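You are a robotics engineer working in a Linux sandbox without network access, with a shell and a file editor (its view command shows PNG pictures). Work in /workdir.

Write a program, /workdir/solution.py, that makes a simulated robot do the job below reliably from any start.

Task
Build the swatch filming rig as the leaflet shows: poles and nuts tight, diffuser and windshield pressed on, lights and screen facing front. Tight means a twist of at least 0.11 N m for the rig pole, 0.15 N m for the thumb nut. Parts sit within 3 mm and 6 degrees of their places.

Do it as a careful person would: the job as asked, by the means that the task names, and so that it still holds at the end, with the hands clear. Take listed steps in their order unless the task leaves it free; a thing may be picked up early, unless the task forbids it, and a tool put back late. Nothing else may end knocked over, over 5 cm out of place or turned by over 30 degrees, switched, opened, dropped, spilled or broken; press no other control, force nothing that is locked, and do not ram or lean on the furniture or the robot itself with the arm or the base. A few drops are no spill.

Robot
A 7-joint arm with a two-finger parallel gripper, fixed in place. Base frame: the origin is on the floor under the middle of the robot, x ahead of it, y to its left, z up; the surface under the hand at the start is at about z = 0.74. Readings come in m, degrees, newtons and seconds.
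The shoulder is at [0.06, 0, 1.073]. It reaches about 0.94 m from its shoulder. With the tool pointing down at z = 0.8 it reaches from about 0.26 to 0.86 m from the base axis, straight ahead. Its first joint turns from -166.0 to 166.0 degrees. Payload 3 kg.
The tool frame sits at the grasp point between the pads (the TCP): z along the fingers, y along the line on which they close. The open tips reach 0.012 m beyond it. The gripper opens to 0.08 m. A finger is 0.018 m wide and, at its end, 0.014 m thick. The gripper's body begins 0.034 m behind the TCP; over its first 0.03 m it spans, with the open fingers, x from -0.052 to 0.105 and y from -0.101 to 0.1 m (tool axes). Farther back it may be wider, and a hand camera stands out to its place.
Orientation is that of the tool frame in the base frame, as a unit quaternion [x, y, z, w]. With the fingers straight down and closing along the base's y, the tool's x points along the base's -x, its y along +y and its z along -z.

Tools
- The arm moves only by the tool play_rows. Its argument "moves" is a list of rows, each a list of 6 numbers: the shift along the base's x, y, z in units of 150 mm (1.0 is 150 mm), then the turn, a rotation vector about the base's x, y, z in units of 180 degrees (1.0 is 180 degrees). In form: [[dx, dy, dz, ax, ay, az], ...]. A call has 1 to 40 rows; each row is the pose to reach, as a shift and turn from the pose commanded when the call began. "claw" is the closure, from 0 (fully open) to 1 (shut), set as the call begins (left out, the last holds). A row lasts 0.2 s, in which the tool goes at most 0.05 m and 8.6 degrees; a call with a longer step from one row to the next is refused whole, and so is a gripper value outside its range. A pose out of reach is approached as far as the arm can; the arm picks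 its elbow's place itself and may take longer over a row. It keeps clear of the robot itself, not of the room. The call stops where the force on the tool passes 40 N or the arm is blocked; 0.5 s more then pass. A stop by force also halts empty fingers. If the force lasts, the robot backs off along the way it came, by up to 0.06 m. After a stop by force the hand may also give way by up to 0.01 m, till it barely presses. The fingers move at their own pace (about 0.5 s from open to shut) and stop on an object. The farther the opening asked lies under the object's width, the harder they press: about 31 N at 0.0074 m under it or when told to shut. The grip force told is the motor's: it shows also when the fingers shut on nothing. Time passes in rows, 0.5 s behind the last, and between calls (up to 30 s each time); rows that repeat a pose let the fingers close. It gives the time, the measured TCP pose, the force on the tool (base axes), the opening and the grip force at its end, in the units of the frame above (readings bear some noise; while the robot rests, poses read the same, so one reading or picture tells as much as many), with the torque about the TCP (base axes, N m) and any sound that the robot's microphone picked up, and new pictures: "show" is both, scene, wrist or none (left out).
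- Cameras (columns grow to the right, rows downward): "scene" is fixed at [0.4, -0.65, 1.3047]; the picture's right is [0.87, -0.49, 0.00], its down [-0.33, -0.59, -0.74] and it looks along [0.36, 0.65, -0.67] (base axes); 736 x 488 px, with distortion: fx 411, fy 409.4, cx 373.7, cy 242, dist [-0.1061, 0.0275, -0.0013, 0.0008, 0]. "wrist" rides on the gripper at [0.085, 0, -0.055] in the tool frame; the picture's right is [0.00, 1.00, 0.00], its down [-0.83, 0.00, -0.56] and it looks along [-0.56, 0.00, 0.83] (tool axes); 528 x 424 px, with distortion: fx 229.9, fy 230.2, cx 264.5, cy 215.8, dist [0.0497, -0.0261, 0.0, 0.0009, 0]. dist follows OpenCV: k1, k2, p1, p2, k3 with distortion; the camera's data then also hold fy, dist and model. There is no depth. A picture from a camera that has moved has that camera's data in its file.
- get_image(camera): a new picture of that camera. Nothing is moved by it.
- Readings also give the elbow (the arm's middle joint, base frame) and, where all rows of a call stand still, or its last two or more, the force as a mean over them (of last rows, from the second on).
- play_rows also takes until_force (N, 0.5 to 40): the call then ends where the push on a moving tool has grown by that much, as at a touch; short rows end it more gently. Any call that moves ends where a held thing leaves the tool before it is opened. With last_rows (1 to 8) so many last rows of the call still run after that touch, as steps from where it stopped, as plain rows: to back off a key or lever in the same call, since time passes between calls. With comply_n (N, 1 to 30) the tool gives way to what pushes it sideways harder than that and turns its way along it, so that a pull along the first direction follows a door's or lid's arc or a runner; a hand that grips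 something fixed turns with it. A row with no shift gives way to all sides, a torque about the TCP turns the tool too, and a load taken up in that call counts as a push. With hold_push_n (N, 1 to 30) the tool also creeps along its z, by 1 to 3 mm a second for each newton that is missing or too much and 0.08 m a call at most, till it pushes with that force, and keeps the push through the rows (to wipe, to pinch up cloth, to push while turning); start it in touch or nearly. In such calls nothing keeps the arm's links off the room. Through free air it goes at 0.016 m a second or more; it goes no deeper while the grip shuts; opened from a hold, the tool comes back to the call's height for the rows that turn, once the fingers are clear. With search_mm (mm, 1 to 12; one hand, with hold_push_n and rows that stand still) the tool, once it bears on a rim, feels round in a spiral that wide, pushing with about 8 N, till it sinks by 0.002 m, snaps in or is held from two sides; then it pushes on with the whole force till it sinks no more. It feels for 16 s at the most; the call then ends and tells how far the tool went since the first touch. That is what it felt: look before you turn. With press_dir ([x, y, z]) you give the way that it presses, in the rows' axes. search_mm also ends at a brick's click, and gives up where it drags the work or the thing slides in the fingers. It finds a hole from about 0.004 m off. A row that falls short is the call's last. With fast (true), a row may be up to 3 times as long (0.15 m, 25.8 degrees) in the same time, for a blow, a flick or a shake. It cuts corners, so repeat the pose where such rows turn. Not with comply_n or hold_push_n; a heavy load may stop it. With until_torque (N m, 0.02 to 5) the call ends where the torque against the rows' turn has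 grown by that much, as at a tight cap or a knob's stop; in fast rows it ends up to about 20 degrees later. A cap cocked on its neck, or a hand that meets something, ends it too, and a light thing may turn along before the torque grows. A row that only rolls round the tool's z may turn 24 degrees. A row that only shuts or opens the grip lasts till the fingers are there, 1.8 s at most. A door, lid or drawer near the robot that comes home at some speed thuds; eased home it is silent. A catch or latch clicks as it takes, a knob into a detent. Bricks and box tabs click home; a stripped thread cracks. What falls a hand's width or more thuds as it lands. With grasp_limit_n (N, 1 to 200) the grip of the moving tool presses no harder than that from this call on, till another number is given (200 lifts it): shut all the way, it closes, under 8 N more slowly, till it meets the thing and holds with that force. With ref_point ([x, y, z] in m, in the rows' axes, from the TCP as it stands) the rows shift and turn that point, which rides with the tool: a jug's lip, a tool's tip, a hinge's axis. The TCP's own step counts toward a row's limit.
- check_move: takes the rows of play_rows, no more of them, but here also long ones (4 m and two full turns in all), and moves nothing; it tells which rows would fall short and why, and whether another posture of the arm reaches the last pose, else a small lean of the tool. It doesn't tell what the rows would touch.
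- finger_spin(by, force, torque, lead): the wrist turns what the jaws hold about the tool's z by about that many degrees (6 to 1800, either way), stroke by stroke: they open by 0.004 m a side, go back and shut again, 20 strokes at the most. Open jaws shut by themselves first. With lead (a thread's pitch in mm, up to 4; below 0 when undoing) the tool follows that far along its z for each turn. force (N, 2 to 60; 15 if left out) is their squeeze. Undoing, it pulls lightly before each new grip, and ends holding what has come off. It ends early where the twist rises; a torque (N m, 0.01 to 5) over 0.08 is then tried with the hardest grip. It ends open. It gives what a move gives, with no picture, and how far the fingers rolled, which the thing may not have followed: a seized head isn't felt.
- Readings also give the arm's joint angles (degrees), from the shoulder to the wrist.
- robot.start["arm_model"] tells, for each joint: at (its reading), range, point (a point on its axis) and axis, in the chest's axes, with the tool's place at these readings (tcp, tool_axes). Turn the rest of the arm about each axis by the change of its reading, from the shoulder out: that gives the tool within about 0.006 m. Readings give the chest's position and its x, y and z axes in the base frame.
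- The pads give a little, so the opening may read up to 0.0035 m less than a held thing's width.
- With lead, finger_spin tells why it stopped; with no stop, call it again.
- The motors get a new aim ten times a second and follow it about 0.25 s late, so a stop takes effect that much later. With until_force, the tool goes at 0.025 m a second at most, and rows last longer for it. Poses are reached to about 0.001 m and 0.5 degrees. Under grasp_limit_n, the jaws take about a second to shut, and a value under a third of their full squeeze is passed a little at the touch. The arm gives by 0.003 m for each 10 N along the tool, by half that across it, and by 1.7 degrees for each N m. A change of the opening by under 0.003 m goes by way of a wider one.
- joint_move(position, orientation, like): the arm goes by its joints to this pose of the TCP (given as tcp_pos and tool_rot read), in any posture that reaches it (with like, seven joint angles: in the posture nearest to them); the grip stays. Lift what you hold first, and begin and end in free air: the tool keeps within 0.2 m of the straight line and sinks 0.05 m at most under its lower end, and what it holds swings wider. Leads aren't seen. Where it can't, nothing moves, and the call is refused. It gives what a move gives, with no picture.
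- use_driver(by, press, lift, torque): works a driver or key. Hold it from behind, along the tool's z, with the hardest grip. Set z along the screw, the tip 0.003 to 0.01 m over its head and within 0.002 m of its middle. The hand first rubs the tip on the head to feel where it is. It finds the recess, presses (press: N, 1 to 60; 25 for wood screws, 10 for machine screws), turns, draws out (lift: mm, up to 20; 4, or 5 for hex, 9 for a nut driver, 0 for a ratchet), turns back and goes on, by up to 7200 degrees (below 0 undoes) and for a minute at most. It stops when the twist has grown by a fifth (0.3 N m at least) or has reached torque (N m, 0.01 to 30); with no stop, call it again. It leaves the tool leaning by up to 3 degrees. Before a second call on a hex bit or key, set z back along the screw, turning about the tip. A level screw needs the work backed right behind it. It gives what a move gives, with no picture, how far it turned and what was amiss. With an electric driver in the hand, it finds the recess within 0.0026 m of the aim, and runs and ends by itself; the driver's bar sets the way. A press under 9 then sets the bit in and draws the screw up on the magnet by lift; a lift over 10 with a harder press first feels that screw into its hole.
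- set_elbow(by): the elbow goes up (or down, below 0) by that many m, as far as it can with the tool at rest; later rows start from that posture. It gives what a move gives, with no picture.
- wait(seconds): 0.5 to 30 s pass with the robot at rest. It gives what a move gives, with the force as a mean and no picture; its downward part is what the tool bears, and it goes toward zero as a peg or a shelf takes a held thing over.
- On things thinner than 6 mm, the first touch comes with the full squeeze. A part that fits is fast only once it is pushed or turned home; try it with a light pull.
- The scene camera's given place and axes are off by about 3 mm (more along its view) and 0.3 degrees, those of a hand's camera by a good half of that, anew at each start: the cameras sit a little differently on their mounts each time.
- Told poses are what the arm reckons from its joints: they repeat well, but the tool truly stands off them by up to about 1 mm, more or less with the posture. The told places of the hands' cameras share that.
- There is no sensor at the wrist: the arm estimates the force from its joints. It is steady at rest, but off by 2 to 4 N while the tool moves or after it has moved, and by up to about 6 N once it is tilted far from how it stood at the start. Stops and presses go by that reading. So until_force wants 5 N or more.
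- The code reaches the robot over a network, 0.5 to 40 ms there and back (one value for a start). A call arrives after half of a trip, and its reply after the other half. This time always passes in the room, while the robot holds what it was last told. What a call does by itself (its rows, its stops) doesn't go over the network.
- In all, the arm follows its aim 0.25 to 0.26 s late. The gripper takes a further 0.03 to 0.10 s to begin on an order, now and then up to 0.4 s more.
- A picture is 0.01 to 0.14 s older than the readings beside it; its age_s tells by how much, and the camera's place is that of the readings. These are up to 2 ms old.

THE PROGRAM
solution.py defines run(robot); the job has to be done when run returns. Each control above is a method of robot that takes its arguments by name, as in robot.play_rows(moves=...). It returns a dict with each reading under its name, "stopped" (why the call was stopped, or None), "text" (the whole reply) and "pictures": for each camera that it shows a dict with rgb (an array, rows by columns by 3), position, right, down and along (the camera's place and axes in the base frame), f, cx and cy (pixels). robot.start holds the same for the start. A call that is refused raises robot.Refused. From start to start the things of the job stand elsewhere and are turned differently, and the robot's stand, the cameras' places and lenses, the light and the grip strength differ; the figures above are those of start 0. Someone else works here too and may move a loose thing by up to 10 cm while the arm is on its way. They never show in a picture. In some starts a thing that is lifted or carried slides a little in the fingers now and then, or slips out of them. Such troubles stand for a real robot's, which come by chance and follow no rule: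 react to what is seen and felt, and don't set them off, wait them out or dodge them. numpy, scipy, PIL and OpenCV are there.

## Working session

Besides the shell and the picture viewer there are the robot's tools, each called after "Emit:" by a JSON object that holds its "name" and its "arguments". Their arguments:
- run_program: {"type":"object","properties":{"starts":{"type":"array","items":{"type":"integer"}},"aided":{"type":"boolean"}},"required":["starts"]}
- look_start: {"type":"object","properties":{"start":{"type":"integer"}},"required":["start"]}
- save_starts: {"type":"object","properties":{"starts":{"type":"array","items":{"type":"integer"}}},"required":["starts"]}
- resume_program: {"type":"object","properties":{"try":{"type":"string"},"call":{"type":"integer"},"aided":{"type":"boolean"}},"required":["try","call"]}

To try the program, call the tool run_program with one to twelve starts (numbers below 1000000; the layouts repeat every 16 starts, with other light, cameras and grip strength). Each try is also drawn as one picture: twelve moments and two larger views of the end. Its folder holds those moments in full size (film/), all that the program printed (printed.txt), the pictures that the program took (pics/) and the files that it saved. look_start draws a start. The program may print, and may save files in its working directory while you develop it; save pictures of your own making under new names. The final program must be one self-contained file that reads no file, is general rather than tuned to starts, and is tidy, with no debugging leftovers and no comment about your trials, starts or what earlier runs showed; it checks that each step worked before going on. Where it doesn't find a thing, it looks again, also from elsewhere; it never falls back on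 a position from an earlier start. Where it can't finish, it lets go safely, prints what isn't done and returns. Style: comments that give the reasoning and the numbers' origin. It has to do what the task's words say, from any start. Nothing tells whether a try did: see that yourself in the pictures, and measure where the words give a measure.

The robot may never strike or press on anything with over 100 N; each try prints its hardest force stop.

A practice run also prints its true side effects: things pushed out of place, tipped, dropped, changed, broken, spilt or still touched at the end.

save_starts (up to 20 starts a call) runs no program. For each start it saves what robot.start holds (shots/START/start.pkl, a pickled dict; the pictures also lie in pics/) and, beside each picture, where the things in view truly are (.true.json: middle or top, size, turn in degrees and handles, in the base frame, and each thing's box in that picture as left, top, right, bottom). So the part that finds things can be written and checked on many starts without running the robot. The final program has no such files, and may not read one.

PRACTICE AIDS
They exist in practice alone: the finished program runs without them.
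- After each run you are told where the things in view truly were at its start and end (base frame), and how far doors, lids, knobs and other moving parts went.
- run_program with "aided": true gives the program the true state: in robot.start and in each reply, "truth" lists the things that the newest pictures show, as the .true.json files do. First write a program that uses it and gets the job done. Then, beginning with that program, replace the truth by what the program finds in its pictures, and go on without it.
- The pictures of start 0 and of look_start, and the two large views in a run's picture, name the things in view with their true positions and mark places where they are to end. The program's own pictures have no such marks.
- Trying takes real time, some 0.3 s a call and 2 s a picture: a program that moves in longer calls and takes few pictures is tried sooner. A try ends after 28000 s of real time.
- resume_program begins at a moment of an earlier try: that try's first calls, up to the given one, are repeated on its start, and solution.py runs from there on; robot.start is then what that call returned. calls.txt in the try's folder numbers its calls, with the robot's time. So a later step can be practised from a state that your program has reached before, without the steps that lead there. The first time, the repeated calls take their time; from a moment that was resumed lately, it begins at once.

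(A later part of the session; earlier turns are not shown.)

View /workdir/pics/wr0.png

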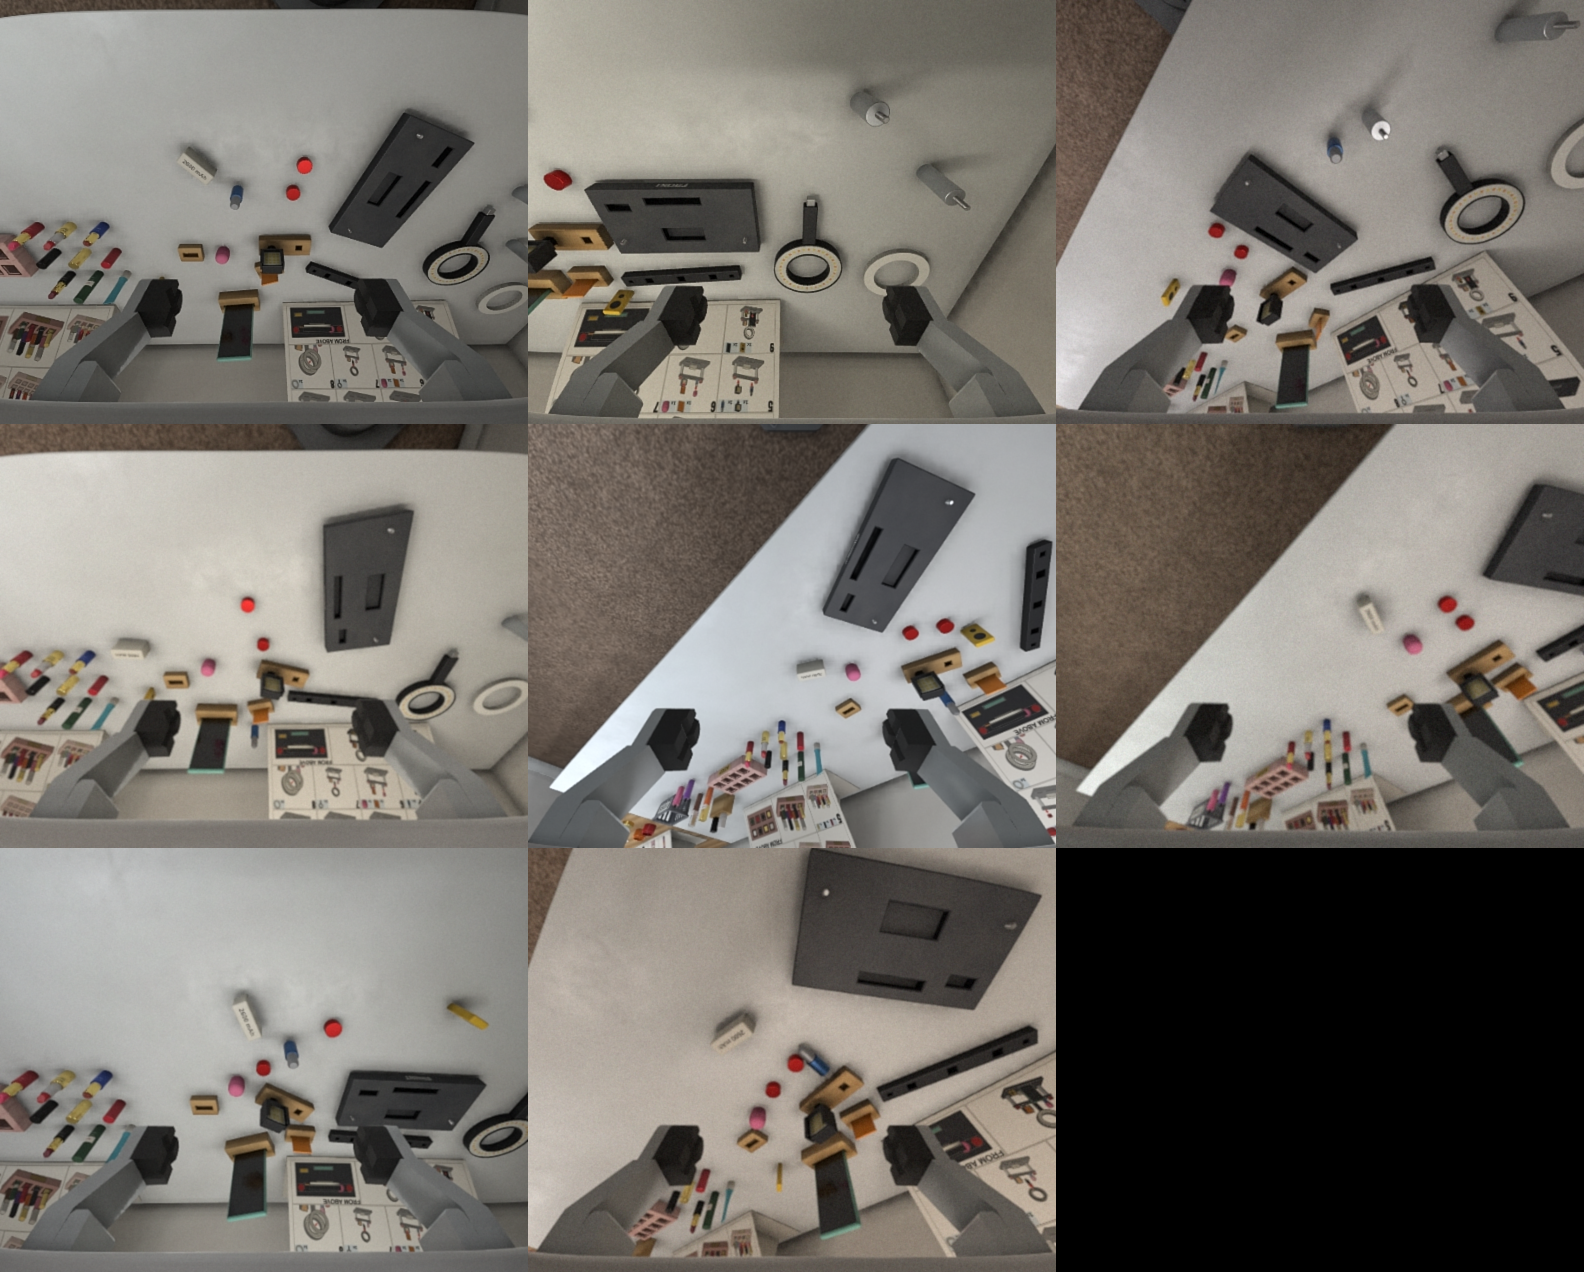

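```bash
cd /workdir; cat > lf.py <<'E'
import pickle,numpy as np,cv2
from scipy.optimize import least_squares
s=pickle.load(open('shots/0/start.pkl','rb'));c=s['pictures']['scene']
R=np.array([c['right'],c['down'],c['along']]);K=np.array([[c['f'],0,c['cx']],[0,c['fy'],c['cy']],[0,0,1]])
def ray(u):
    n=cv2.undistortPoints(np.array([[u]],float),K,c['dist'])[0,0];return R.T@[n[0],n[1],1]
def hit(u,z):
    d=ray(u);return c['position']+d*(z-c['position'][2])/d[2]
a=hit((348,154),.74);b=hit((447,237),.74);print(a,b)
for z in(.95,.98,1,1.02): print(hit((398,41),z),hit((527,100),z))
E
python3 lf.py
```

```text
[0.81154051 0.23202381 0.74      ] [ 0.84116431 -0.16931564  0.74      ]
[1.07593813 0.41978622 0.95      ] [ 1.09844922 -0.07284225  0.95      ]
[1.01876828 0.32930528 0.98      ] [ 1.03937542 -0.1216574   0.98      ]
[0.98065505 0.26898466 1.        ] [ 0.99999289 -0.15420083  1.        ]
[0.94254182 0.20866404 1.02      ] [ 0.96061036 -0.18674426  1.02      ]
```

```bash
cd /workdir; mkdir -p src; cat > src/base0.py <<'E'
import numpy as np, cv2, pickle, os, time
from scipy.spatial.transform import Rotation as Rot

CAM_T=np.array([0.085,0,-0.055])
class Arm:
    def __init__(s,robot):
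        s.robot=robot; s.r=robot.start; s.sync(); s.shots=[]
    def sync(s):
        s.p=np.array(s.r['tcp_pos'],float); s.R=Rot.from_quat(s.r['tool_rot']).as_matrix()
    def move(s,p=None,R=None,step=0.045,astep=8,hold=0,**kw):
        p=s.p if p is None else np.array(p,float); R=s.R if R is None else R
        while True:
            d=p-s.p; w=Rot.from_matrix(R@s.R.T).as_rotvec()
            n=max(1,int(np.ceil(max(np.linalg.norm(d)/step,np.degrees(np.linalg.norm(w))/astep))))
            m=min(n,40-hold)
            rows=[list(np.r_[d*i/n/0.15,w*i/n/np.pi]) for i in range(1,m+1)]
            rows+=[rows[-1]]*hold
            s.r=s.robot.play_rows(moves=rows,**kw)
            if s.r['stopped']:
                s.sync(); return s.r
            s.p=s.p+d*m/n; s.R=Rot.from_rotvec(w*m/n).as_matrix()@s.R
            if m==n: return s.r
    def shot(s,tag='',cam='wrist'):
        r=s.robot.get_image(camera=cam); c=dict(r['pictures'][cam]); c['tag']=tag
        c['tcp']=s.r['tcp_pos']; c['rot']=s.r['tool_rot']; c['truth']=r.get('truth'); c['gap']=s.r['finger_gap']
        s.shots.append(c); return r
    def save(s,n='shots.pkl'):
        pickle.dump(s.shots,open(n,'wb'))
def down(yaw):
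    return Rot.from_euler('z',yaw,degrees=True).as_matrix()@np.diag([-1.,1,-1])
def rot(ax,deg):
    return Rot.from_rotvec(np.array(ax,float)/np.linalg.norm(ax)*np.radians(deg)).as_matrix()
E
cat src/base0.py - > solution.py <<'E'
def run(robot):
    print(os.getcwd(), [a for a in dir(robot) if a[0]!='_'])
    a=Arm(robot)
    A=np.array([0.8115,0.232,0.74]);B=np.array([0.841,-0.169,0.74])
    u=(B-A)/np.linalg.norm(B-A); f=np.cross([0,0,1],u); v=f*0.5+np.array([0,0,.866]); n=np.cross(u,v)
    yaw=np.degrees(np.arctan2(f[1],f[0]))
    R=rot(u,26)@down(yaw)
    a.move([0.6,0,1.1],R); print(a.r['text'])
    for j,(h,d) in enumerate([(0.28,0.135),(0.19,0.135),(0.11,0.14)]):
        for w in [0.05,0.10,0.15,0.2,0.25,0.3,0.35][::(1 if j%2==0 else -1)]:
            if j==2 and w>0.31: continue
            c=A+u*w+v*h+n*d
            a.move(c-R@CAM_T,R,hold=1); print(a.p,a.r['tcp_pos'],a.r['stopped'])
            r=a.shot()
    print(r['text'],r.keys())
    a.move(a.p+[-0.1,0,0.15])
    a.shot()
    a.save()
E
```

```text
(no output)
```

Emit:
{"name": "run_program", "arguments": {"starts": [0], "aided": true}}

```text
start 0: the program ran to its end; ended at 29 s after 43 calls; force stops 0; side effects: none; picture: runs/003_start0/film.png
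truly, at the start (base frame, m): rig foot middle [0.484, 0.002, 0.756], turned 160.0 degrees; cross bar middle [0.73, -0.024, 0.748], turned -115.0 degrees; ring light middle [0.629, 0.201, 0.749], turned -91.0 degrees; microphone middle [0.482, -0.273, 0.774], turned 20.0 degrees; fill light middle [0.616, -0.21, 0.781], turned -90.0 degrees; colour filter middle [0.686, -0.213, 0.769], turned -71.0 degrees; shutter remote middle [0.735, -0.471, 0.765], turned 7.0 degrees; battery pack middle [0.433, -0.336, 0.757], turned 45.0 degrees; phone middle [0.804, -0.289, 0.819], turned -84.0 degrees; rig pole middle [0.493, 0.243, 0.789], turned -57.0 degrees; rig pole middle [0.618, 0.302, 0.789], turned -93.0 degrees; thumb nut middle [0.489, -0.172, 0.747], turned -83.0 degrees; thumb nut middle [0.437, -0.156, 0.747], turned -66.0 degrees; diffuser ring middle [0.801, 0.383, 0.745], turned -57.0 degrees; foam windshield middle [0.638, -0.316, 0.757], turned -106.0 degrees; parts block middle [0.617, -0.182, 0.749], turned -90.0 degrees
truly, at the end (base frame, m): rig foot middle [0.484, 0.002, 0.756], turned 160.0 degrees; cross bar middle [0.73, -0.024, 0.748], turned -115.0 degrees; ring light middle [0.629, 0.201, 0.749], turned -91.0 degrees; microphone middle [0.482, -0.273, 0.774], turned 20.0 degrees; fill light middle [0.616, -0.21, 0.781], turned -90.0 degrees; colour filter middle [0.686, -0.213, 0.769], turned -71.0 degrees; shutter remote middle [0.735, -0.471, 0.765], turned 7.0 degrees; battery pack middle [0.433, -0.336, 0.757], turned 45.0 degrees; phone middle [0.804, -0.289, 0.819], turned -84.0 degrees; rig pole middle [0.493, 0.243, 0.789], turned -57.0 degrees; rig pole middle [0.618, 0.302, 0.789], turned -93.0 degrees; thumb nut middle [0.489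, -0.172, 0.747], turned -83.0 degrees; thumb nut middle [0.437, -0.156, 0.747], turned -66.0 degrees; diffuser ring middle [0.801, 0.383, 0.745], turned -57.0 degrees; foam windshield middle [0.638, -0.316, 0.757], turned -106.0 degrees; leaflet middle [0.912, 0.036, 0.873], turned -88.0 degrees
/workdir/runs/003_start0 ['Refused', 'start']
t: 2.1
tcp_pos: [0.5993, 0.001, 1.1002]
tool_rot: [-0.034, 0.974, 0.007, 0.222]
wrist_force: [1.5, -0.1, -0.2]
moment: [-0.21, -0.08, 0.06]
finger_gap: 0.08
grip_force: 0.1
joint angles: [-0.9, -13.2, 0.9, 137.9, 3.7, 29.6, -6.8]
elbow: [0.068, 0.0009, 1.3991]
joints allow a turn about the tool's z of: [160.0, -240.0]
chest position: [-0.0001, -0.0001, 1.0731]
chest axes: [[1.0, 0.0, 0.0001], [0.0, 1.0, 0.0], [-0.0001, 0.0, 1.0]]
[0.9384332  0.19120286 1.03780787] [0.92, 0.181, 1.0408] None
[0.94210159 0.14133761 1.03780787] [0.9235, 0.1317, 1.0404] None
[0.94576998 0.09147237 1.03780787] [0.9272, 0.0811, 1.0414] None
[0.94943837 0.04160712 1.03780787] [0.931, 0.0313, 1.0407] None
[ 0.95310676 -0.00825813  1.03780787] [0.9352, -0.0189, 1.0407] None
[ 0.95677515 -0.05812338  1.03780787] [0.9364, -0.0679, 1.0402] None
[ 0.96044354 -0.10798862  1.03780787] [0.9364, -0.0678, 1.0403] None
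[ 0.91556482 -0.11129018  0.95986787] [0.8913, -0.0716, 0.9631] None
[ 0.91189643 -0.06142493  0.95986787] [0.8872, -0.0215, 0.9627] None
[ 0.90822804 -0.01155968  0.95986787] [0.8838, 0.0288, 0.9623] None
[0.90455965 0.03830557 0.95986787] [0.8801, 0.0782, 0.9626] None
[0.90089125 0.08817081 0.95986787] [0.8766, 0.1283, 0.9628] None
[0.89722286 0.13803606 0.95986787] [0.8729, 0.1783, 0.9624] None
[0.89355447 0.18790131 0.95986787] [0.8693, 0.2282, 0.9632] None
[0.84934394 0.18464891 0.89308787] [0.8243, 0.2246, 0.8963] None
[0.85301234 0.13478367 0.89308787] [0.8291, 0.1744, 0.8958] None
[0.85668073 0.08491842 0.89308787] [0.8328, 0.1253, 0.8957] None
[0.86034912 0.03505317 0.89308787] [0.8362, 0.0746, 0.896] None
[ 0.86401751 -0.01481208  0.89308787] [0.8397, 0.025, 0.896] None
[ 0.8676859  -0.06467732  0.89308787] [0.8432, -0.0254, 0.896] None
taken dict_keys(['stopped', 'text', 'taken', 'truth', 'pictures'])
```

```bash
cd /workdir; ls runs/003_start0; head -5 runs/003_start0/calls.txt; cat > lf2.py <<'E'
import pickle,numpy as np,cv2
S=pickle.load(open('runs/003_start0/shots.pkl','rb'))
print(S[3]['truth'])
A=np.array([0.8115,0.232,0.74]);B=np.array([0.841,-0.169,0.74])
def und(c):
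    K=np.array([[c['f'],0,c['cx']],[0,c['fy'],c['cy']],[0,0,1]])
    return cv2.undistort(c['rgb'],K,c['dist'])[::-1,::-1,::-1]
for k,idx in enumerate([(0,2,3,5),(13,11,9,7),(14,16,18,19)]):
    ims=[cv2.resize(und(S[i])[60:380,64:464],None,fx=2,fy=2,interpolation=cv2.INTER_CUBIC) for i in idx]
    cv2.imwrite(f'pics/lf{k}.png',np.vstack([np.hstack(ims[:2]),np.hstack(ims[2:])]))
E
python3 lf2.py
```

```text
calls.txt
film
film.png
pics
printed.txt
shots.pkl
solution.py
1 2.1 s play_rows
2 4.8 s play_rows
3 4.8 s get_image
4 6.0 s play_rows
5 6.0 s get_image
[{'name': 'rig foot', 'centre': [0.484, 0.002, 0.756], 'size': [0.23, 0.12, 0.033], 'yaw': 160.0, 'tilt': 0, 'foot_top_z': [0.74, 0.773]}, {'name': 'cross bar', 'centre': [0.73, -0.024, 0.748], 'size': [0.22, 0.026, 0.016], 'yaw': -115.0, 'tilt': 0, 'foot_top_z': [0.74, 0.756]}, {'name': 'ring light', 'centre': [0.629, 0.201, 0.749], 'size': [0.124, 0.209, 0.019], 'yaw': -91.0, 'tilt': 0, 'foot_top_z': [0.74, 0.759]}, {'name': 'microphone', 'centre': [0.482, -0.273, 0.774], 'size': [0.021, 0.021, 0.068], 'yaw': 20.0, 'tilt': 0, 'foot_top_z': [0.74, 0.808]}, {'name': 'fill light', 'centre': [0.616, -0.21, 0.781], 'size': [0.046, 0.03, 0.07], 'yaw': -90.0, 'tilt': 0, 'foot_top_z': [0.746, 0.816]}, {'name': 'colour filter', 'centre': [0.686, -0.213, 0.769], 'size': [0.038, 0.003, 0.05], 'yaw': -71.0, 'tilt': 0, 'foot_top_z': [0.744, 0.794]}, {'name': 'shutter remote', 'centre': [0.735, -0.471, 0.765], 'size': [0.03, 0.01, 0.05], 'yaw': 7.0, 'tilt': 0, 'foot_top_z': [0.74, 0.79]}, {'name': 'battery pack', 'centre': [0.433, -0.336, 0.757], 'size': [0.06, 0.023, 0.034], 'yaw': 45.0, 'tilt': 0, 'foot_top_z': [0.74, 0.774]}, {'name': 'phone', 'centre': [0.804, -0.289, 0.819], 'size': [0.074, 0.009, 0.146], 'yaw': -84.0, 'tilt':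 0, 'foot_top_z': [0.746, 0.892]}, {'name': 'rig pole', 'centre': [0.493, 0.243, 0.789], 'size': [0.022, 0.022, 0.099], 'yaw': -57.0, 'tilt': 0, 'foot_top_z': [0.74, 0.839]}, {'name': 'rig pole', 'centre': [0.618, 0.302, 0.789], 'size': [0.022, 0.022, 0.099], 'yaw': -93.0, 'tilt': 0, 'foot_top_z': [0.74, 0.839]}, {'name': 'thumb nut', 'centre': [0.489, -0.172, 0.747], 'size': [0.026, 0.026, 0.015], 'yaw': -83.0, 'tilt': 0, 'foot_top_z': [0.74, 0.755]}, {'name': 'thumb nut', 'centre': [0.437, -0.156, 0.747], 'size': [0.026, 0.026, 0.015], 'yaw': -66.0, 'tilt': 0, 'foot_top_z': [0.74, 0.755]}, {'name': 'diffuser ring', 'centre': [0.801, 0.383, 0.745], 'size': [0.118, 0.118, 0.011], 'yaw': -57.0, 'tilt': 0, 'foot_top_z': [0.74, 0.751]}, {'name': 'foam windshield', 'centre': [0.638, -0.316, 0.757], 'size': [0.028, 0.028, 0.035], 'yaw': -106.0, 'tilt': 0, 'foot_top_z': [0.74, 0.775]}, {'name': 'leaflet', 'centre': [0.912, 0.036, 0.873], 'size': [0.42, 0.193, 0.265], 'yaw': -88.0, 'tilt': 0, 'foot_top_z': [0.74, 1.005]}]
```

View /workdir/pics/lf0.png

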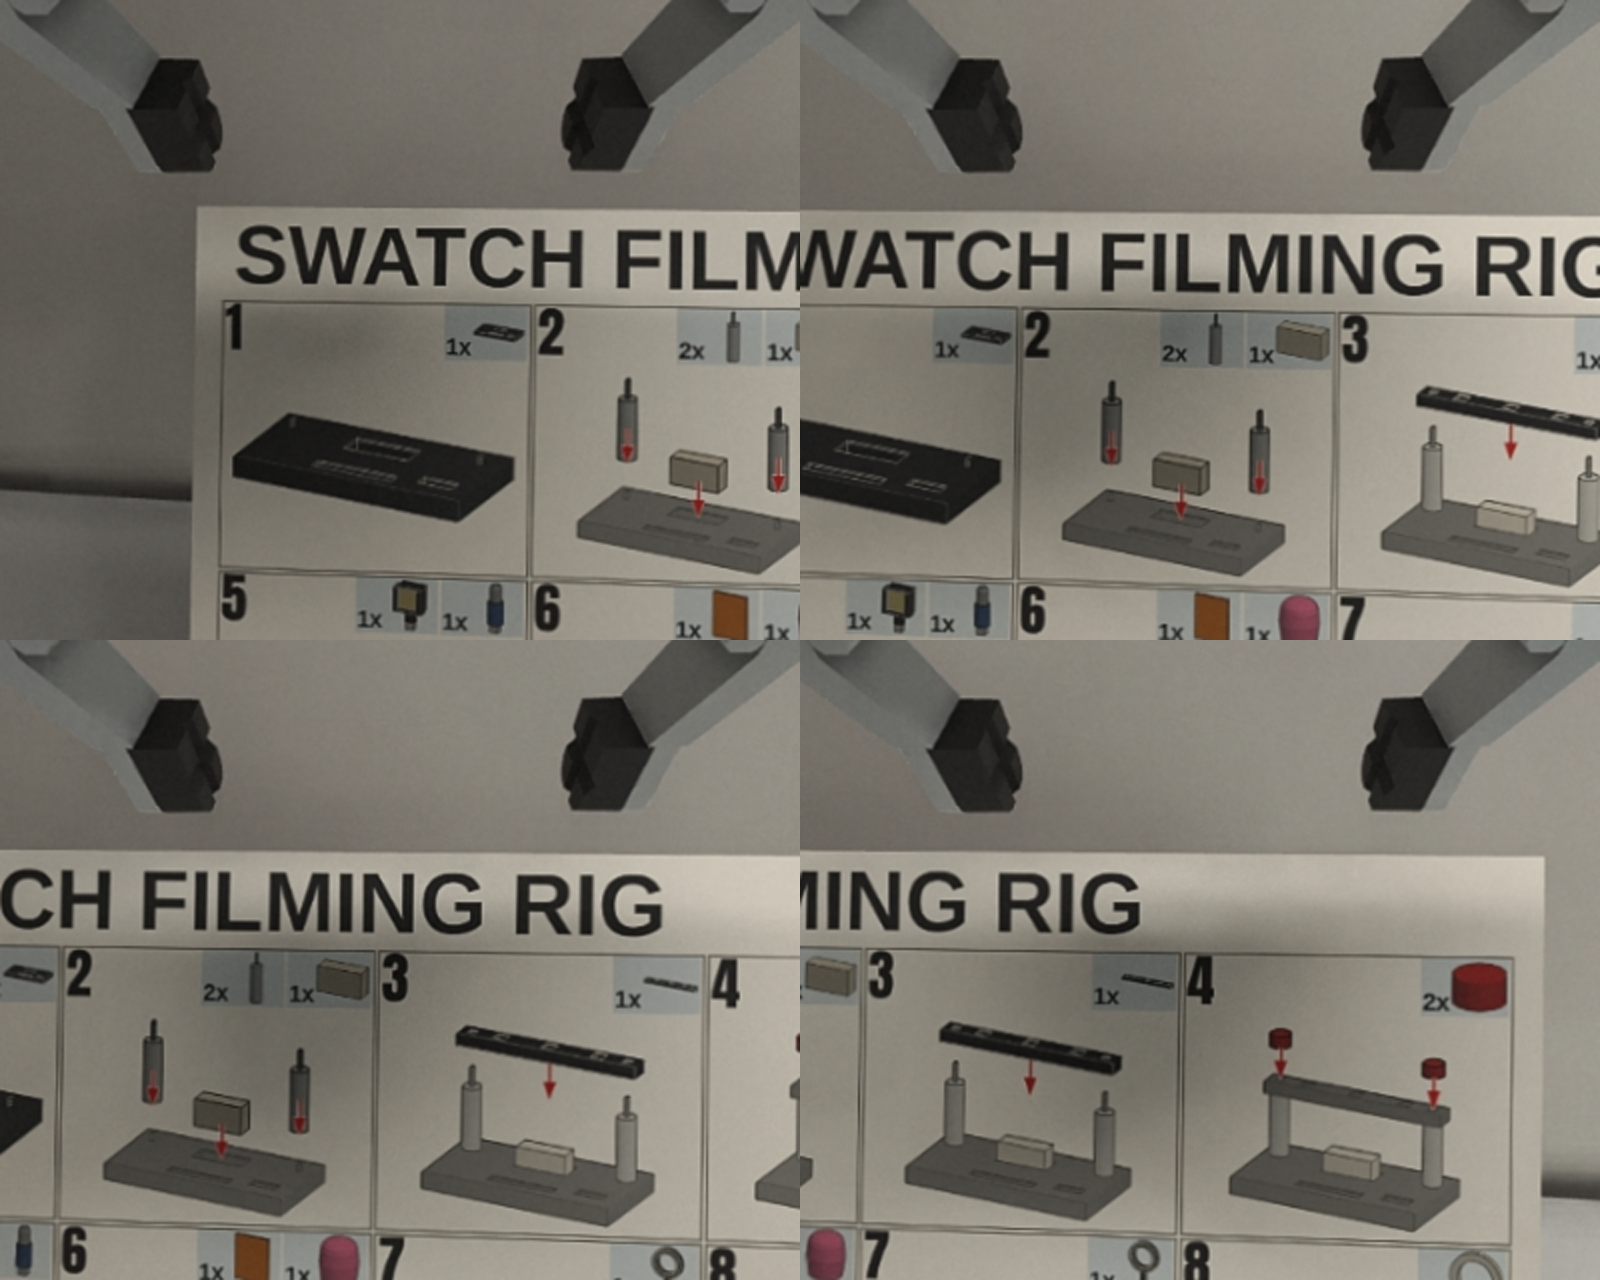

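View /workdir/pics/lf2.png

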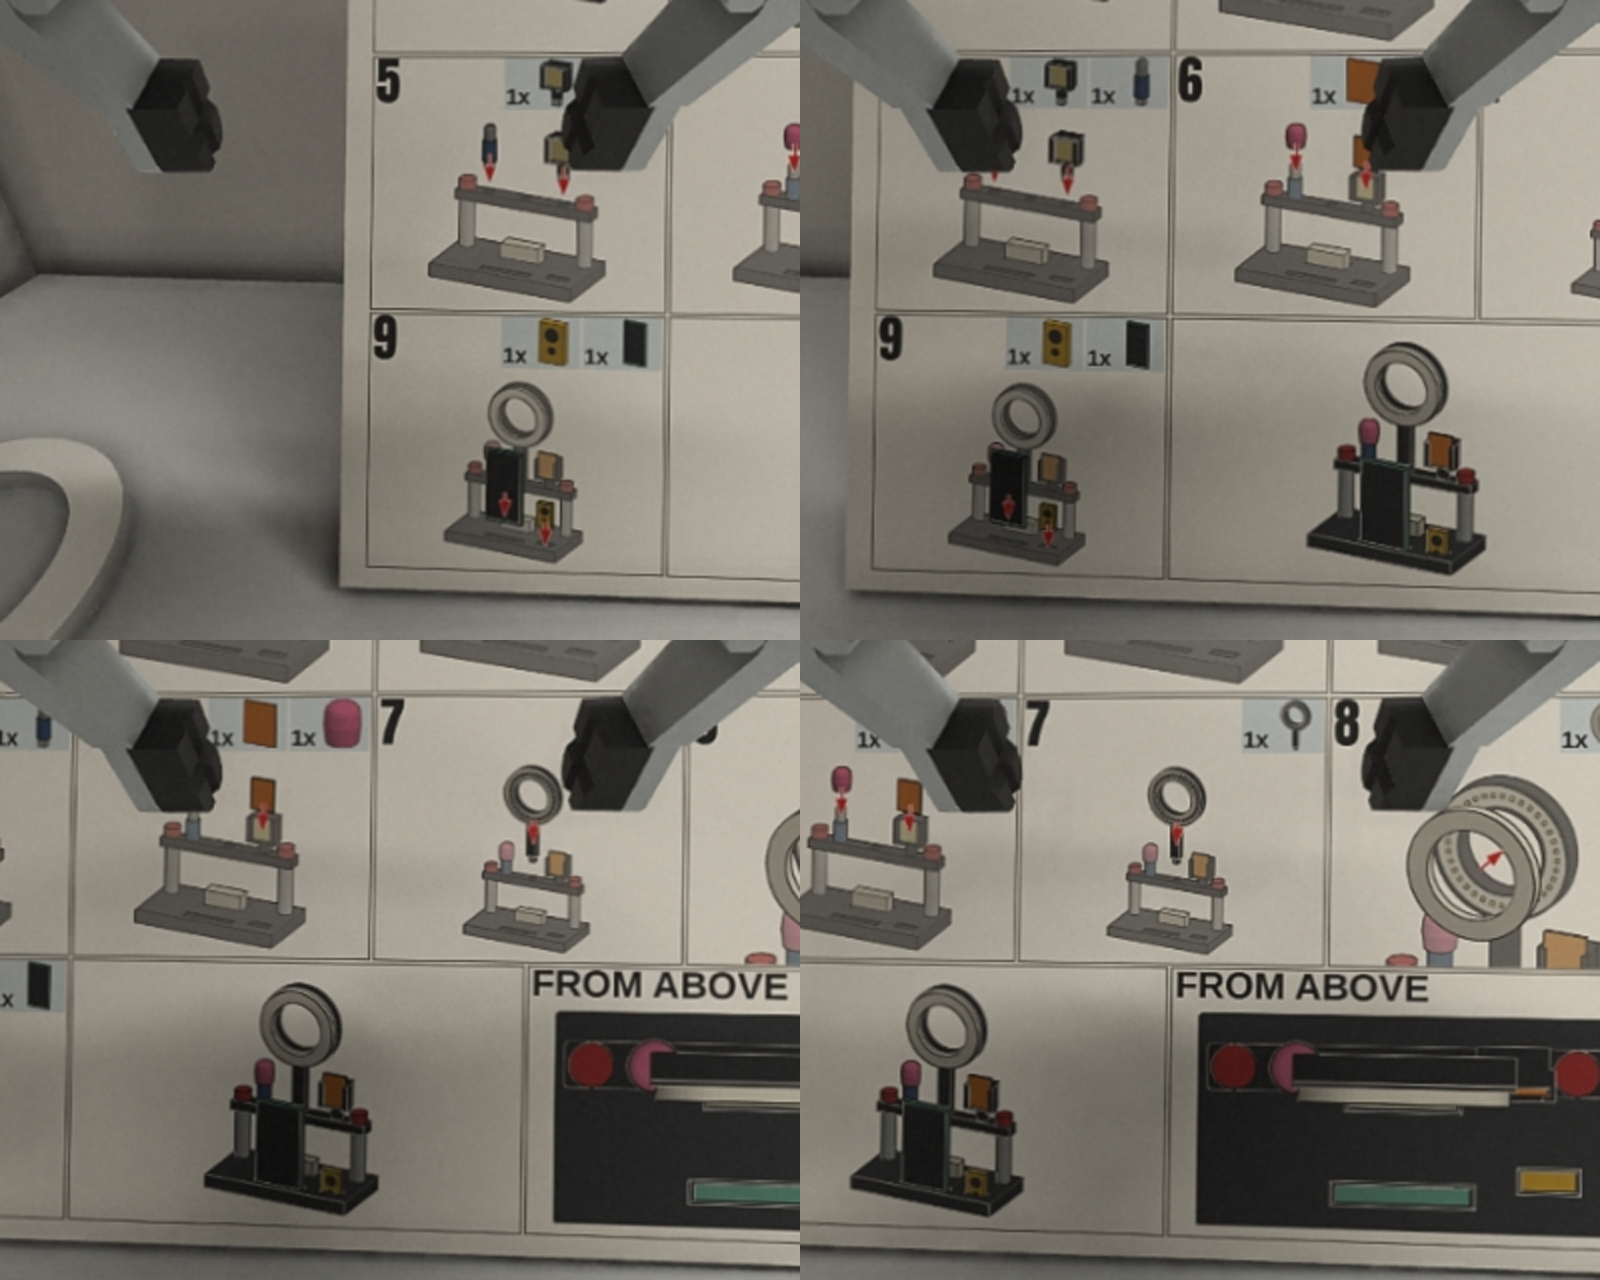

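```bash
cd /workdir; python3 - <<'E'
s=open('src/base0.py').read()
s=s.replace("            if m==n: return s.r\n","""            if np.linalg.norm(s.p-s.r['tcp_pos'])>0.006:
                print('SHORT',s.p,s.r['text']); s.sync(); return s.r
            if m==n: return s.r
    def grip(s,gap,**kw):
        s.r=s.robot.play_rows(moves=[[0]*6],claw=float(np.clip(1-gap/0.08,0,1)),**kw); return s.r
""")
s+='''
def brief(r):
    skip=('joint angles','elbow','chest','joints allow','tool_rot')
    return ' | '.join(l for l in r['text'].split('\\n') if not l.startswith(skip))
def things(r,name):
    return [t for t in r['truth'] if t['name']==name]
'''
open('src/base0.py','w').write(s)
E
cat src/base0.py - > solution.py <<'E'
def run(robot):
    a=Arm(robot); T=robot.start; sc=T['pictures']['scene']
    def look(name,yaws,z,i=0,off=(0,0),back=0.03):
        t=things(T,name)[i]; c=np.array(t['centre'])+rot([0,0,1],t['yaw'])@np.r_[off,0]
        for y in yaws:
            R=down(y); p=np.r_[c[:2],z]-R[:,0]*back
            if np.linalg.norm(p[:2]-a.p[:2])>0.1:
                a.move(np.r_[a.p[:2],0.95]); a.move(np.r_[p[:2],0.95],R)
            a.move(p,R,hold=1); a.shot(name)
    look('rig foot',[-20,70,160],0.88)
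    look('rig foot',[160,70,-20],0.81,off=(0.06,0))
    look('rig foot',[-20,70,160],0.81,off=(-0.04,0))
    look('fill light',[160,90,0,-90],0.875)
    look('ring light',[-90,0,90],0.86)
    def show(name,yaw,z,i=0,off=(0,0),gap=0.05,dist=0.14):
        t=things(T,name)[i]; c=np.array(t['centre'])+rot([0,0,1],t['yaw'])@np.r_[off,0]
        R=down(yaw)
        a.move(np.r_[a.p[:2],1.0]); a.move(np.r_[c[:2],1.0],R,claw=1-gap/0.08)
        a.move(np.r_[c[:2],z+0.04],hold=1); a.shot(name+' pre')
        a.move(np.r_[c[:2],z],step=0.01); print(name,brief(a.grip(0)))
        a.move(np.r_[c[:2],z+0.04],step=0.01); a.move(np.r_[c[:2],1.1],hold=2); print(brief(a.r)); a.shot(name+' held')
        P=sc['position']+sc['along']*dist+sc['down']*0.0
        a.move([0.5,-0.4,1.15],down(60))
        # side on, then underside
        for tilt,roll in((42,0),(42,90),(85,90),(85,0),(10,0)):
            Rt=rot(sc['right'],-tilt)@down(61+roll)
            a.move(P,Rt,hold=1); a.shot(name+' show','scene')
        a.move([0.5,-0.4,1.15],down(60))
        a.move(np.r_[c[:2],1.1],R); a.move(np.r_[c[:2],z+0.03]); a.move(np.r_[c[:2],z+0.001],step=0.005,until_force=10); print(brief(a.r)); a.grip(gap)
    show('rig pole',0,0.80)
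    show('thumb nut',0,0.7535,1,gap=0.04,dist=0.1)
    show('microphone',20,0.778)
    show('foam windshield',0,0.765,dist=0.1)
    show('fill light',0,0.808,gap=0.07)
    show('colour filter',109,0.79,gap=0.025)
    show('shutter remote',7,0.785)
    show('battery pack',45,0.77)
    show('cross bar',65,0.754,dist=0.2)
    show('ring light',-1,0.754,off=(0,-0.045),dist=0.22)
    t=things(T,'diffuser ring')[0]; t['yaw']=0
    show('diffuser ring',115,0.7535,off=(-0.05*0.906,-0.05*0.42),dist=0.2)
    a.move(a.p+[0,0,0.2])
    a.save()
E
```

```text
(no output)
```

Emit:
{"name": "run_program", "arguments": {"starts": [0], "aided": true}}

```text
start 0: the program ran to its end; ended at 457 s after 314 calls; force stops 0; side effects: none; picture: runs/004_start0/film.png
truly, at the start (base frame, m): rig foot middle [0.484, 0.002, 0.756], turned 160.0 degrees; cross bar middle [0.73, -0.024, 0.748], turned -115.0 degrees; ring light middle [0.629, 0.201, 0.749], turned -91.0 degrees; microphone middle [0.482, -0.273, 0.774], turned 20.0 degrees; fill light middle [0.616, -0.21, 0.781], turned -90.0 degrees; colour filter middle [0.686, -0.213, 0.769], turned -71.0 degrees; shutter remote middle [0.735, -0.471, 0.765], turned 7.0 degrees; battery pack middle [0.433, -0.336, 0.757], turned 45.0 degrees; phone middle [0.804, -0.289, 0.819], turned -84.0 degrees; rig pole middle [0.493, 0.243, 0.789], turned -57.0 degrees; rig pole middle [0.618, 0.302, 0.789], turned -93.0 degrees; thumb nut middle [0.489, -0.172, 0.747], turned -83.0 degrees; thumb nut middle [0.437, -0.156, 0.747], turned -66.0 degrees; diffuser ring middle [0.801, 0.383, 0.745], turned -57.0 degrees; foam windshield middle [0.638, -0.316, 0.757], turned -106.0 degrees; parts block middle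 [0.617, -0.182, 0.749], turned -90.0 degrees
truly, at the end (base frame, m): rig foot middle [0.484, 0.002, 0.756], turned 160.0 degrees; cross bar middle [0.739, 0.055, 0.748], turned -114.0 degrees; ring light middle [0.63, 0.2, 0.749], turned -91.0 degrees; microphone middle [0.482, -0.273, 0.774], turned 25.0 degrees; fill light middle [0.615, -0.211, 0.781], turned -90.0 degrees; colour filter middle [0.686, -0.212, 0.769], turned -71.0 degrees; shutter remote middle [0.735, -0.471, 0.765], turned 7.0 degrees; battery pack middle [0.433, -0.336, 0.757], turned 44.0 degrees; phone middle [0.804, -0.289, 0.819], turned -84.0 degrees; rig pole middle [0.491, 0.243, 0.789], turned -57.0 degrees; rig pole middle [0.618, 0.302, 0.789], turned -93.0 degrees; thumb nut middle [0.489, -0.172, 0.747], turned -83.0 degrees; thumb nut middle [0.437, -0.155, 0.747], turned -64.0 degrees; diffuser ring middle [0.801, 0.382, 0.745], turned -59.0 degrees; foam windshield middle [0.638, -0.317, 0.757], turned -109.0 degrees; leaflet middle [0.912, 0.036, 0.873], turned -88.0 degrees
 -0.28, 0.08] | finger_gap: 0.0 | grip_force: 23.2 | stopped in row 6: the force on the tool changed by as much as was asked; the commanded pose now lies on the row's line, as far along as the tool got
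ring light t: 380.6 | tcp_pos: [0.5831, 0.2018, 0.7534] | wrist_force: [0.9, 0.3, 1.9] | mean force: [0.96, -0.36, 2.33] | moment: [0.0, -0.14, 0.08] | finger_gap: 0.0216 | grip_force: 30.2
t: 384.4 | tcp_pos: [0.5836, 0.2012, 1.0995] | wrist_force: [1.0, 1.6, 0.3] | mean force: [0.58, 1.41, -0.07] | moment: [-0.34, -0.12, -0.02] | finger_gap: 0.0216 | grip_force: 31.7
t: 411.2 | tcp_pos: [0.5841, 0.2009, 0.7568] | wrist_force: [3.2, 1.4, 4.4] | moment: [-0.43, -0.14, 0.21] | finger_gap: 0.0216 | grip_force: 30.9
diffuser ring t: 421.9 | tcp_pos: [0.7556, 0.3611, 0.7535] | wrist_force: [1.3, 2.2, 1.9] | mean force: [1.57, 1.77, 2.08] | moment: [-0.24, -0.02, 0.07] | finger_gap: 0.0172 | grip_force: 30.9
SHORT [0.7557 0.362  1.1   ] t: 426.8
tcp_pos: [0.7536, 0.3617, 1.0556]
tool_rot: [0.843, -0.537, -0.002, -0.003]
wrist_force: [1.4, 2.8, 0.5]
moment: [-0.32, 0.09, 0.17]
finger_gap: 0.0172
grip_force: 31.0
joint angles: [17.1, 63.5, 40.3, 26.2, -35.2, 95.5, -81.3]
elbow: [0.342, 0.142, 1.158]
out of reach, approached as far as the arm can: row 7 (row 7: the arm is stretched; short by 0.044 m and 0.0 degrees)
joints allow a turn about the tool's z of: [200.0, -120.0]
chest position: [0.0, -0.0, 1.073]
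chest axes: [[1.0, 0.0, 0.0], [0.0, 1.0, 0.0], [0.0, 0.0, 1.0]]
t: 426.8 | tcp_pos: [0.7536, 0.3617, 1.0556] | wrist_force: [1.4, 2.8, 0.5] | moment: [-0.32, 0.09, 0.17] | finger_gap: 0.0172 | grip_force: 31.0 | out of reach, approached as far as the arm can: row 7 (row 7: the arm is stretched; short by 0.044 m and 0.0 degrees)
SHORT [0.7557 0.362  1.1   ] t: 450.2
tcp_pos: [0.7481, 0.3397, 1.1005]
tool_rot: [0.836, -0.549, -0.001, 0.0]
wrist_force: [1.7, 0.7, -1.7]
moment: [-0.14, 0.14, 0.04]
finger_gap: 0.0172
grip_force: 30.7
joint angles: [14.9, 58.6, 39.7, 28.5, -33.3, 98.4, -80.5]
elbow: [0.3388, 0.1289, 1.1839]
out of reach, approached as far as the arm can: row 18 (row 18: the arm is stretched; short by 0.023 m and 2.0 degrees)
joints allow a turn about the tool's z of: [200.0, -130.0]
chest position: [0.0001, 0.0001, 1.073]
chest axes: [[1.0, 0.0001, -0.0001], [-0.0001, 1.0, -0.0001], [0.0001, 0.0001, 1.0]]
t: 454.3 | tcp_pos: [0.7557, 0.3621, 0.7547] | wrist_force: [0.3, 0.7, 1.0] | moment: [-0.37, -0.11, -0.02] | finger_gap: 0.0172 | grip_force: 31.8
```

```bash
cd /workdir; grep -v "^\(joint\|chest\|elbow\|tool_rot\|moment\|wrist_f\|finger\|grip_f\|tcp_pos\)" runs/004_start0/printed.txt | cut -c1-220 | head -34; cat > mont.py <<'E'
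import pickle,numpy as np,cv2,sys
def mont(ims,out,cols=3,gamma=1.0):
    h=max(i.shape[0] for i in ims);w=max(i.shape[1] for i in ims)
    rows=-(-len(ims)//cols);W=np.zeros((rows*h,cols*w,3),np.uint8)
    for k,i in enumerate(ims): W[(k//cols)*h:(k//cols)*h+i.shape[0],(k%cols)*w:(k%cols)*w+i.shape[1]]=i
    W=(255*(W/255.)**gamma).astype(np.uint8)
    cv2.imwrite(out,W[...,::-1])
def up(i,f): return cv2.resize(np.ascontiguousarray(i),None,fx=f,fy=f,interpolation=cv2.INTER_CUBIC if f>1 else cv2.INTER_AREA)
E
python3 -c "
from mont import *
S=pickle.load(open('runs/004_start0/shots.pkl','rb'))
mont([c['rgb'] for c in S[:9]],'pics/a.png',3,0.6)
mont([up(c['rgb'][30:260,130:400],2) for c in S[9:13]]+[c['rgb'] for c in S[14:16]],'pics/b.png',3,0.6)
"
```

```text
rig pole t: 59.4 | tcp_pos: [0.4948, 0.2436, 0.8046] | wrist_force: [2.7, 1.4, 9.3] | mean force: [1.86, 1.03, 9.83] | moment: [-0.1, -0.3, -0.04] | finger_gap: 0.0212 | grip_force: 31.3
t: 63.1 | tcp_pos: [0.4927, 0.2428, 1.0998] | wrist_force: [0.3, 0.3, -0.6] | mean force: [-0.34, 0.16, -0.07] | moment: [-0.07, -0.06, -0.05] | finger_gap: 0.0212 | grip_force: 30.5
t: 89.9 | tcp_pos: [0.4929, 0.2427, 0.8049] | wrist_force: [-0.2, 1.4, 2.8] | moment: [-0.23, -0.18, 0.25] | finger_gap: 0.0212 | grip_force: 30.9 | stopped in row 6: the force on the tool changed by as much as was asked
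thumb nut t: 98.8 | tcp_pos: [0.4368, -0.1561, 0.7531] | wrist_force: [2.2, 0.6, 1.6] | mean force: [2.41, 0.54, 1.64] | moment: [-0.14, 0.15, 0.06] | finger_gap: 0.0246 | grip_force: 31.6
t: 102.7 | tcp_pos: [0.4367, -0.1551, 1.0997] | wrist_force: [0.3, -0.7, 0.6] | mean force: [0.22, 0.21, 0.63] | moment: [0.13, -0.21, -0.05] | finger_gap: 0.0246 | grip_force: 30.6
t: 126.8 | tcp_pos: [0.4374, -0.1556, 0.7545] | wrist_force: [0.3, 1.6, 2.3] | moment: [-0.36, -0.06, 0.05] | finger_gap: 0.0246 | grip_force: 30.9
microphone t: 134.7 | tcp_pos: [0.4823, -0.2727, 0.778] | wrist_force: [0.8, -0.7, 1.4] | mean force: [0.49, -0.31, 1.27] | moment: [-0.12, 0.06, 0.06] | finger_gap: 0.02 | grip_force: 31.0
t: 138.5 | tcp_pos: [0.4818, -0.2729, 1.1001] | wrist_force: [0.0, 1.1, -0.3] | mean force: [0.64, 1.2, 0.27] | moment: [-0.18, -0.07, 0.07] | finger_gap: 0.02 | grip_force: 30.9
t: 161.1 | tcp_pos: [0.4826, -0.2725, 0.7791] | wrist_force: [-0.6, 0.3, 0.4] | moment: [-0.04, -0.39, 0.15] | finger_gap: 0.02 | grip_force: 30.9
SHORT [ 0.638 -0.316  0.765] t: 168.9
foam windshield t: 170.3 | tcp_pos: [0.6399, -0.3181, 0.7758] | wrist_force: [3.4, -3.4, 20.1] | mean force: [2.38, -2.53, 19.91] | moment: [1.68, 0.21, -0.2] | finger_gap: 0.0256 | grip_force: 30.8
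SHORT [ 0.638 -0.316  0.805] t: 171.4
t: 174.5 | tcp_pos: [0.6386, -0.316, 1.0987] | wrist_force: [-0.1, 2.2, 1.3] | mean force: [-0.44, 1.84, 0.98] | moment: [-0.19, -0.16, -0.07] | finger_gap: 0.0256 | grip_force: 31.6
t: 197.1 | tcp_pos: [0.6391, -0.3161, 0.7803] | wrist_force: [2.1, -0.2, 5.5] | moment: [0.38, 0.02, -0.02] | finger_gap: 0.0256 | grip_force: 31.4 | stopped in row 6: the force on the tool changed by as much as was aske
fill light t: 205.2 | tcp_pos: [0.6152, -0.2102, 0.8066] | wrist_force: [1.2, 1.0, -0.2] | mean force: [1.29, 0.77, -0.15] | moment: [-0.4, -0.07, -0.11] | finger_gap: 0.0456 | grip_force: 30.5
t: 208.9 | tcp_pos: [0.6144, -0.21, 1.099] | wrist_force: [-0.7, 1.5, -1.8] | mean force: [-0.44, 0.85, -0.35] | moment: [-0.2, -0.11, -0.05] | finger_gap: 0.0456 | grip_force: 30.7
t: 231.2 | tcp_pos: [0.6152, -0.21, 0.808] | wrist_force: [1.6, 0.5, -0.1] | moment: [-0.09, -0.09, 0.23] | finger_gap: 0.0456 | grip_force: 31.3
colour filter t: 240.9 | tcp_pos: [0.6857, -0.2127, 0.7892] | wrist_force: [1.8, 2.2, 2.9] | mean force: [1.66, 2.52, 2.73] | moment: [-0.36, 0.07, 0.12] | finger_gap: 0.0028 | grip_force: 31.4
t: 244.7 | tcp_pos: [0.6853, -0.2125, 1.0992] | wrist_force: [1.0, 0.1, 1.9] | mean force: [0.72, 0.83, 1.25] | moment: [-0.13, 0.07, 0.16] | finger_gap: 0.0028 | grip_force: 30.8
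t: 266.8 | tcp_pos: [0.685, -0.2128, 0.7917] | wrist_force: [1.9, -0.3, 2.0] | moment: [0.16, 0.24, -0.07] | finger_gap: 0.0028 | grip_force: 30.8 | stopped in row 6: the force on the tool changed by as much as was asked
SHORT [ 0.735 -0.471  1.   ] t: 272.2
out of reach, approached as far as the arm can: row 12 (row 12: the arm is stretched; short by 0.02 m and 8.0 degrees)
SHORT [ 0.735 -0.471  0.825] t: 273.4
out of reach, approached as far as the arm can: row 3 (row 3: the arm is stretched; short by 0.045 m and 0.0 degrees)
SHORT [ 0.735 -0.471  0.785] t: 275.1
out of reach, approached as far as the arm can: row 5 (row 5: the arm is stretched; short by 0.01 m and 0.0 degrees)
shutter remote t: 276.0 | tcp_pos: [0.7288, -0.4546, 0.8755] | wrist_force: [1.3, 1.9, -0.2] | mean force: [1.4, 1.69, 0.43] | moment: [-0.23, -0.13, 0.02] | finger_gap: 0.0 | grip_force: 23.0
SHORT [ 0.735 -0.471  0.825] t: 276.9
out of reach, approached as far as the arm can: row 2 (row 2: the arm is stretched; short by 0.01 m and 0.0 degrees)
SHORT [ 0.735 -0.471  1.1  ] t: 277.8
out of reach, approached as far as the arm can: row 1 (row 1: the arm is stretched; short by 0.01 m and 0.0 degrees)
t: 277.8 | tcp_pos: [0.7267, -0.4568, 0.897] | wrist_force: [0.9, -1.4, 1.7] | moment: [-0.03, -0.04, -0.04] | finger_gap: 0.0 | grip_force: 23.2 | out of reach, approached as far as the arm can: row 1 (row 1: the arm is
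SHORT [ 0.735 -0.471  1.1  ] t: 296.6
out of reach, approached as far as the arm can: row 6 (row 6: the arm is stretched; short by 0.027 m and 6.0 degrees)
```

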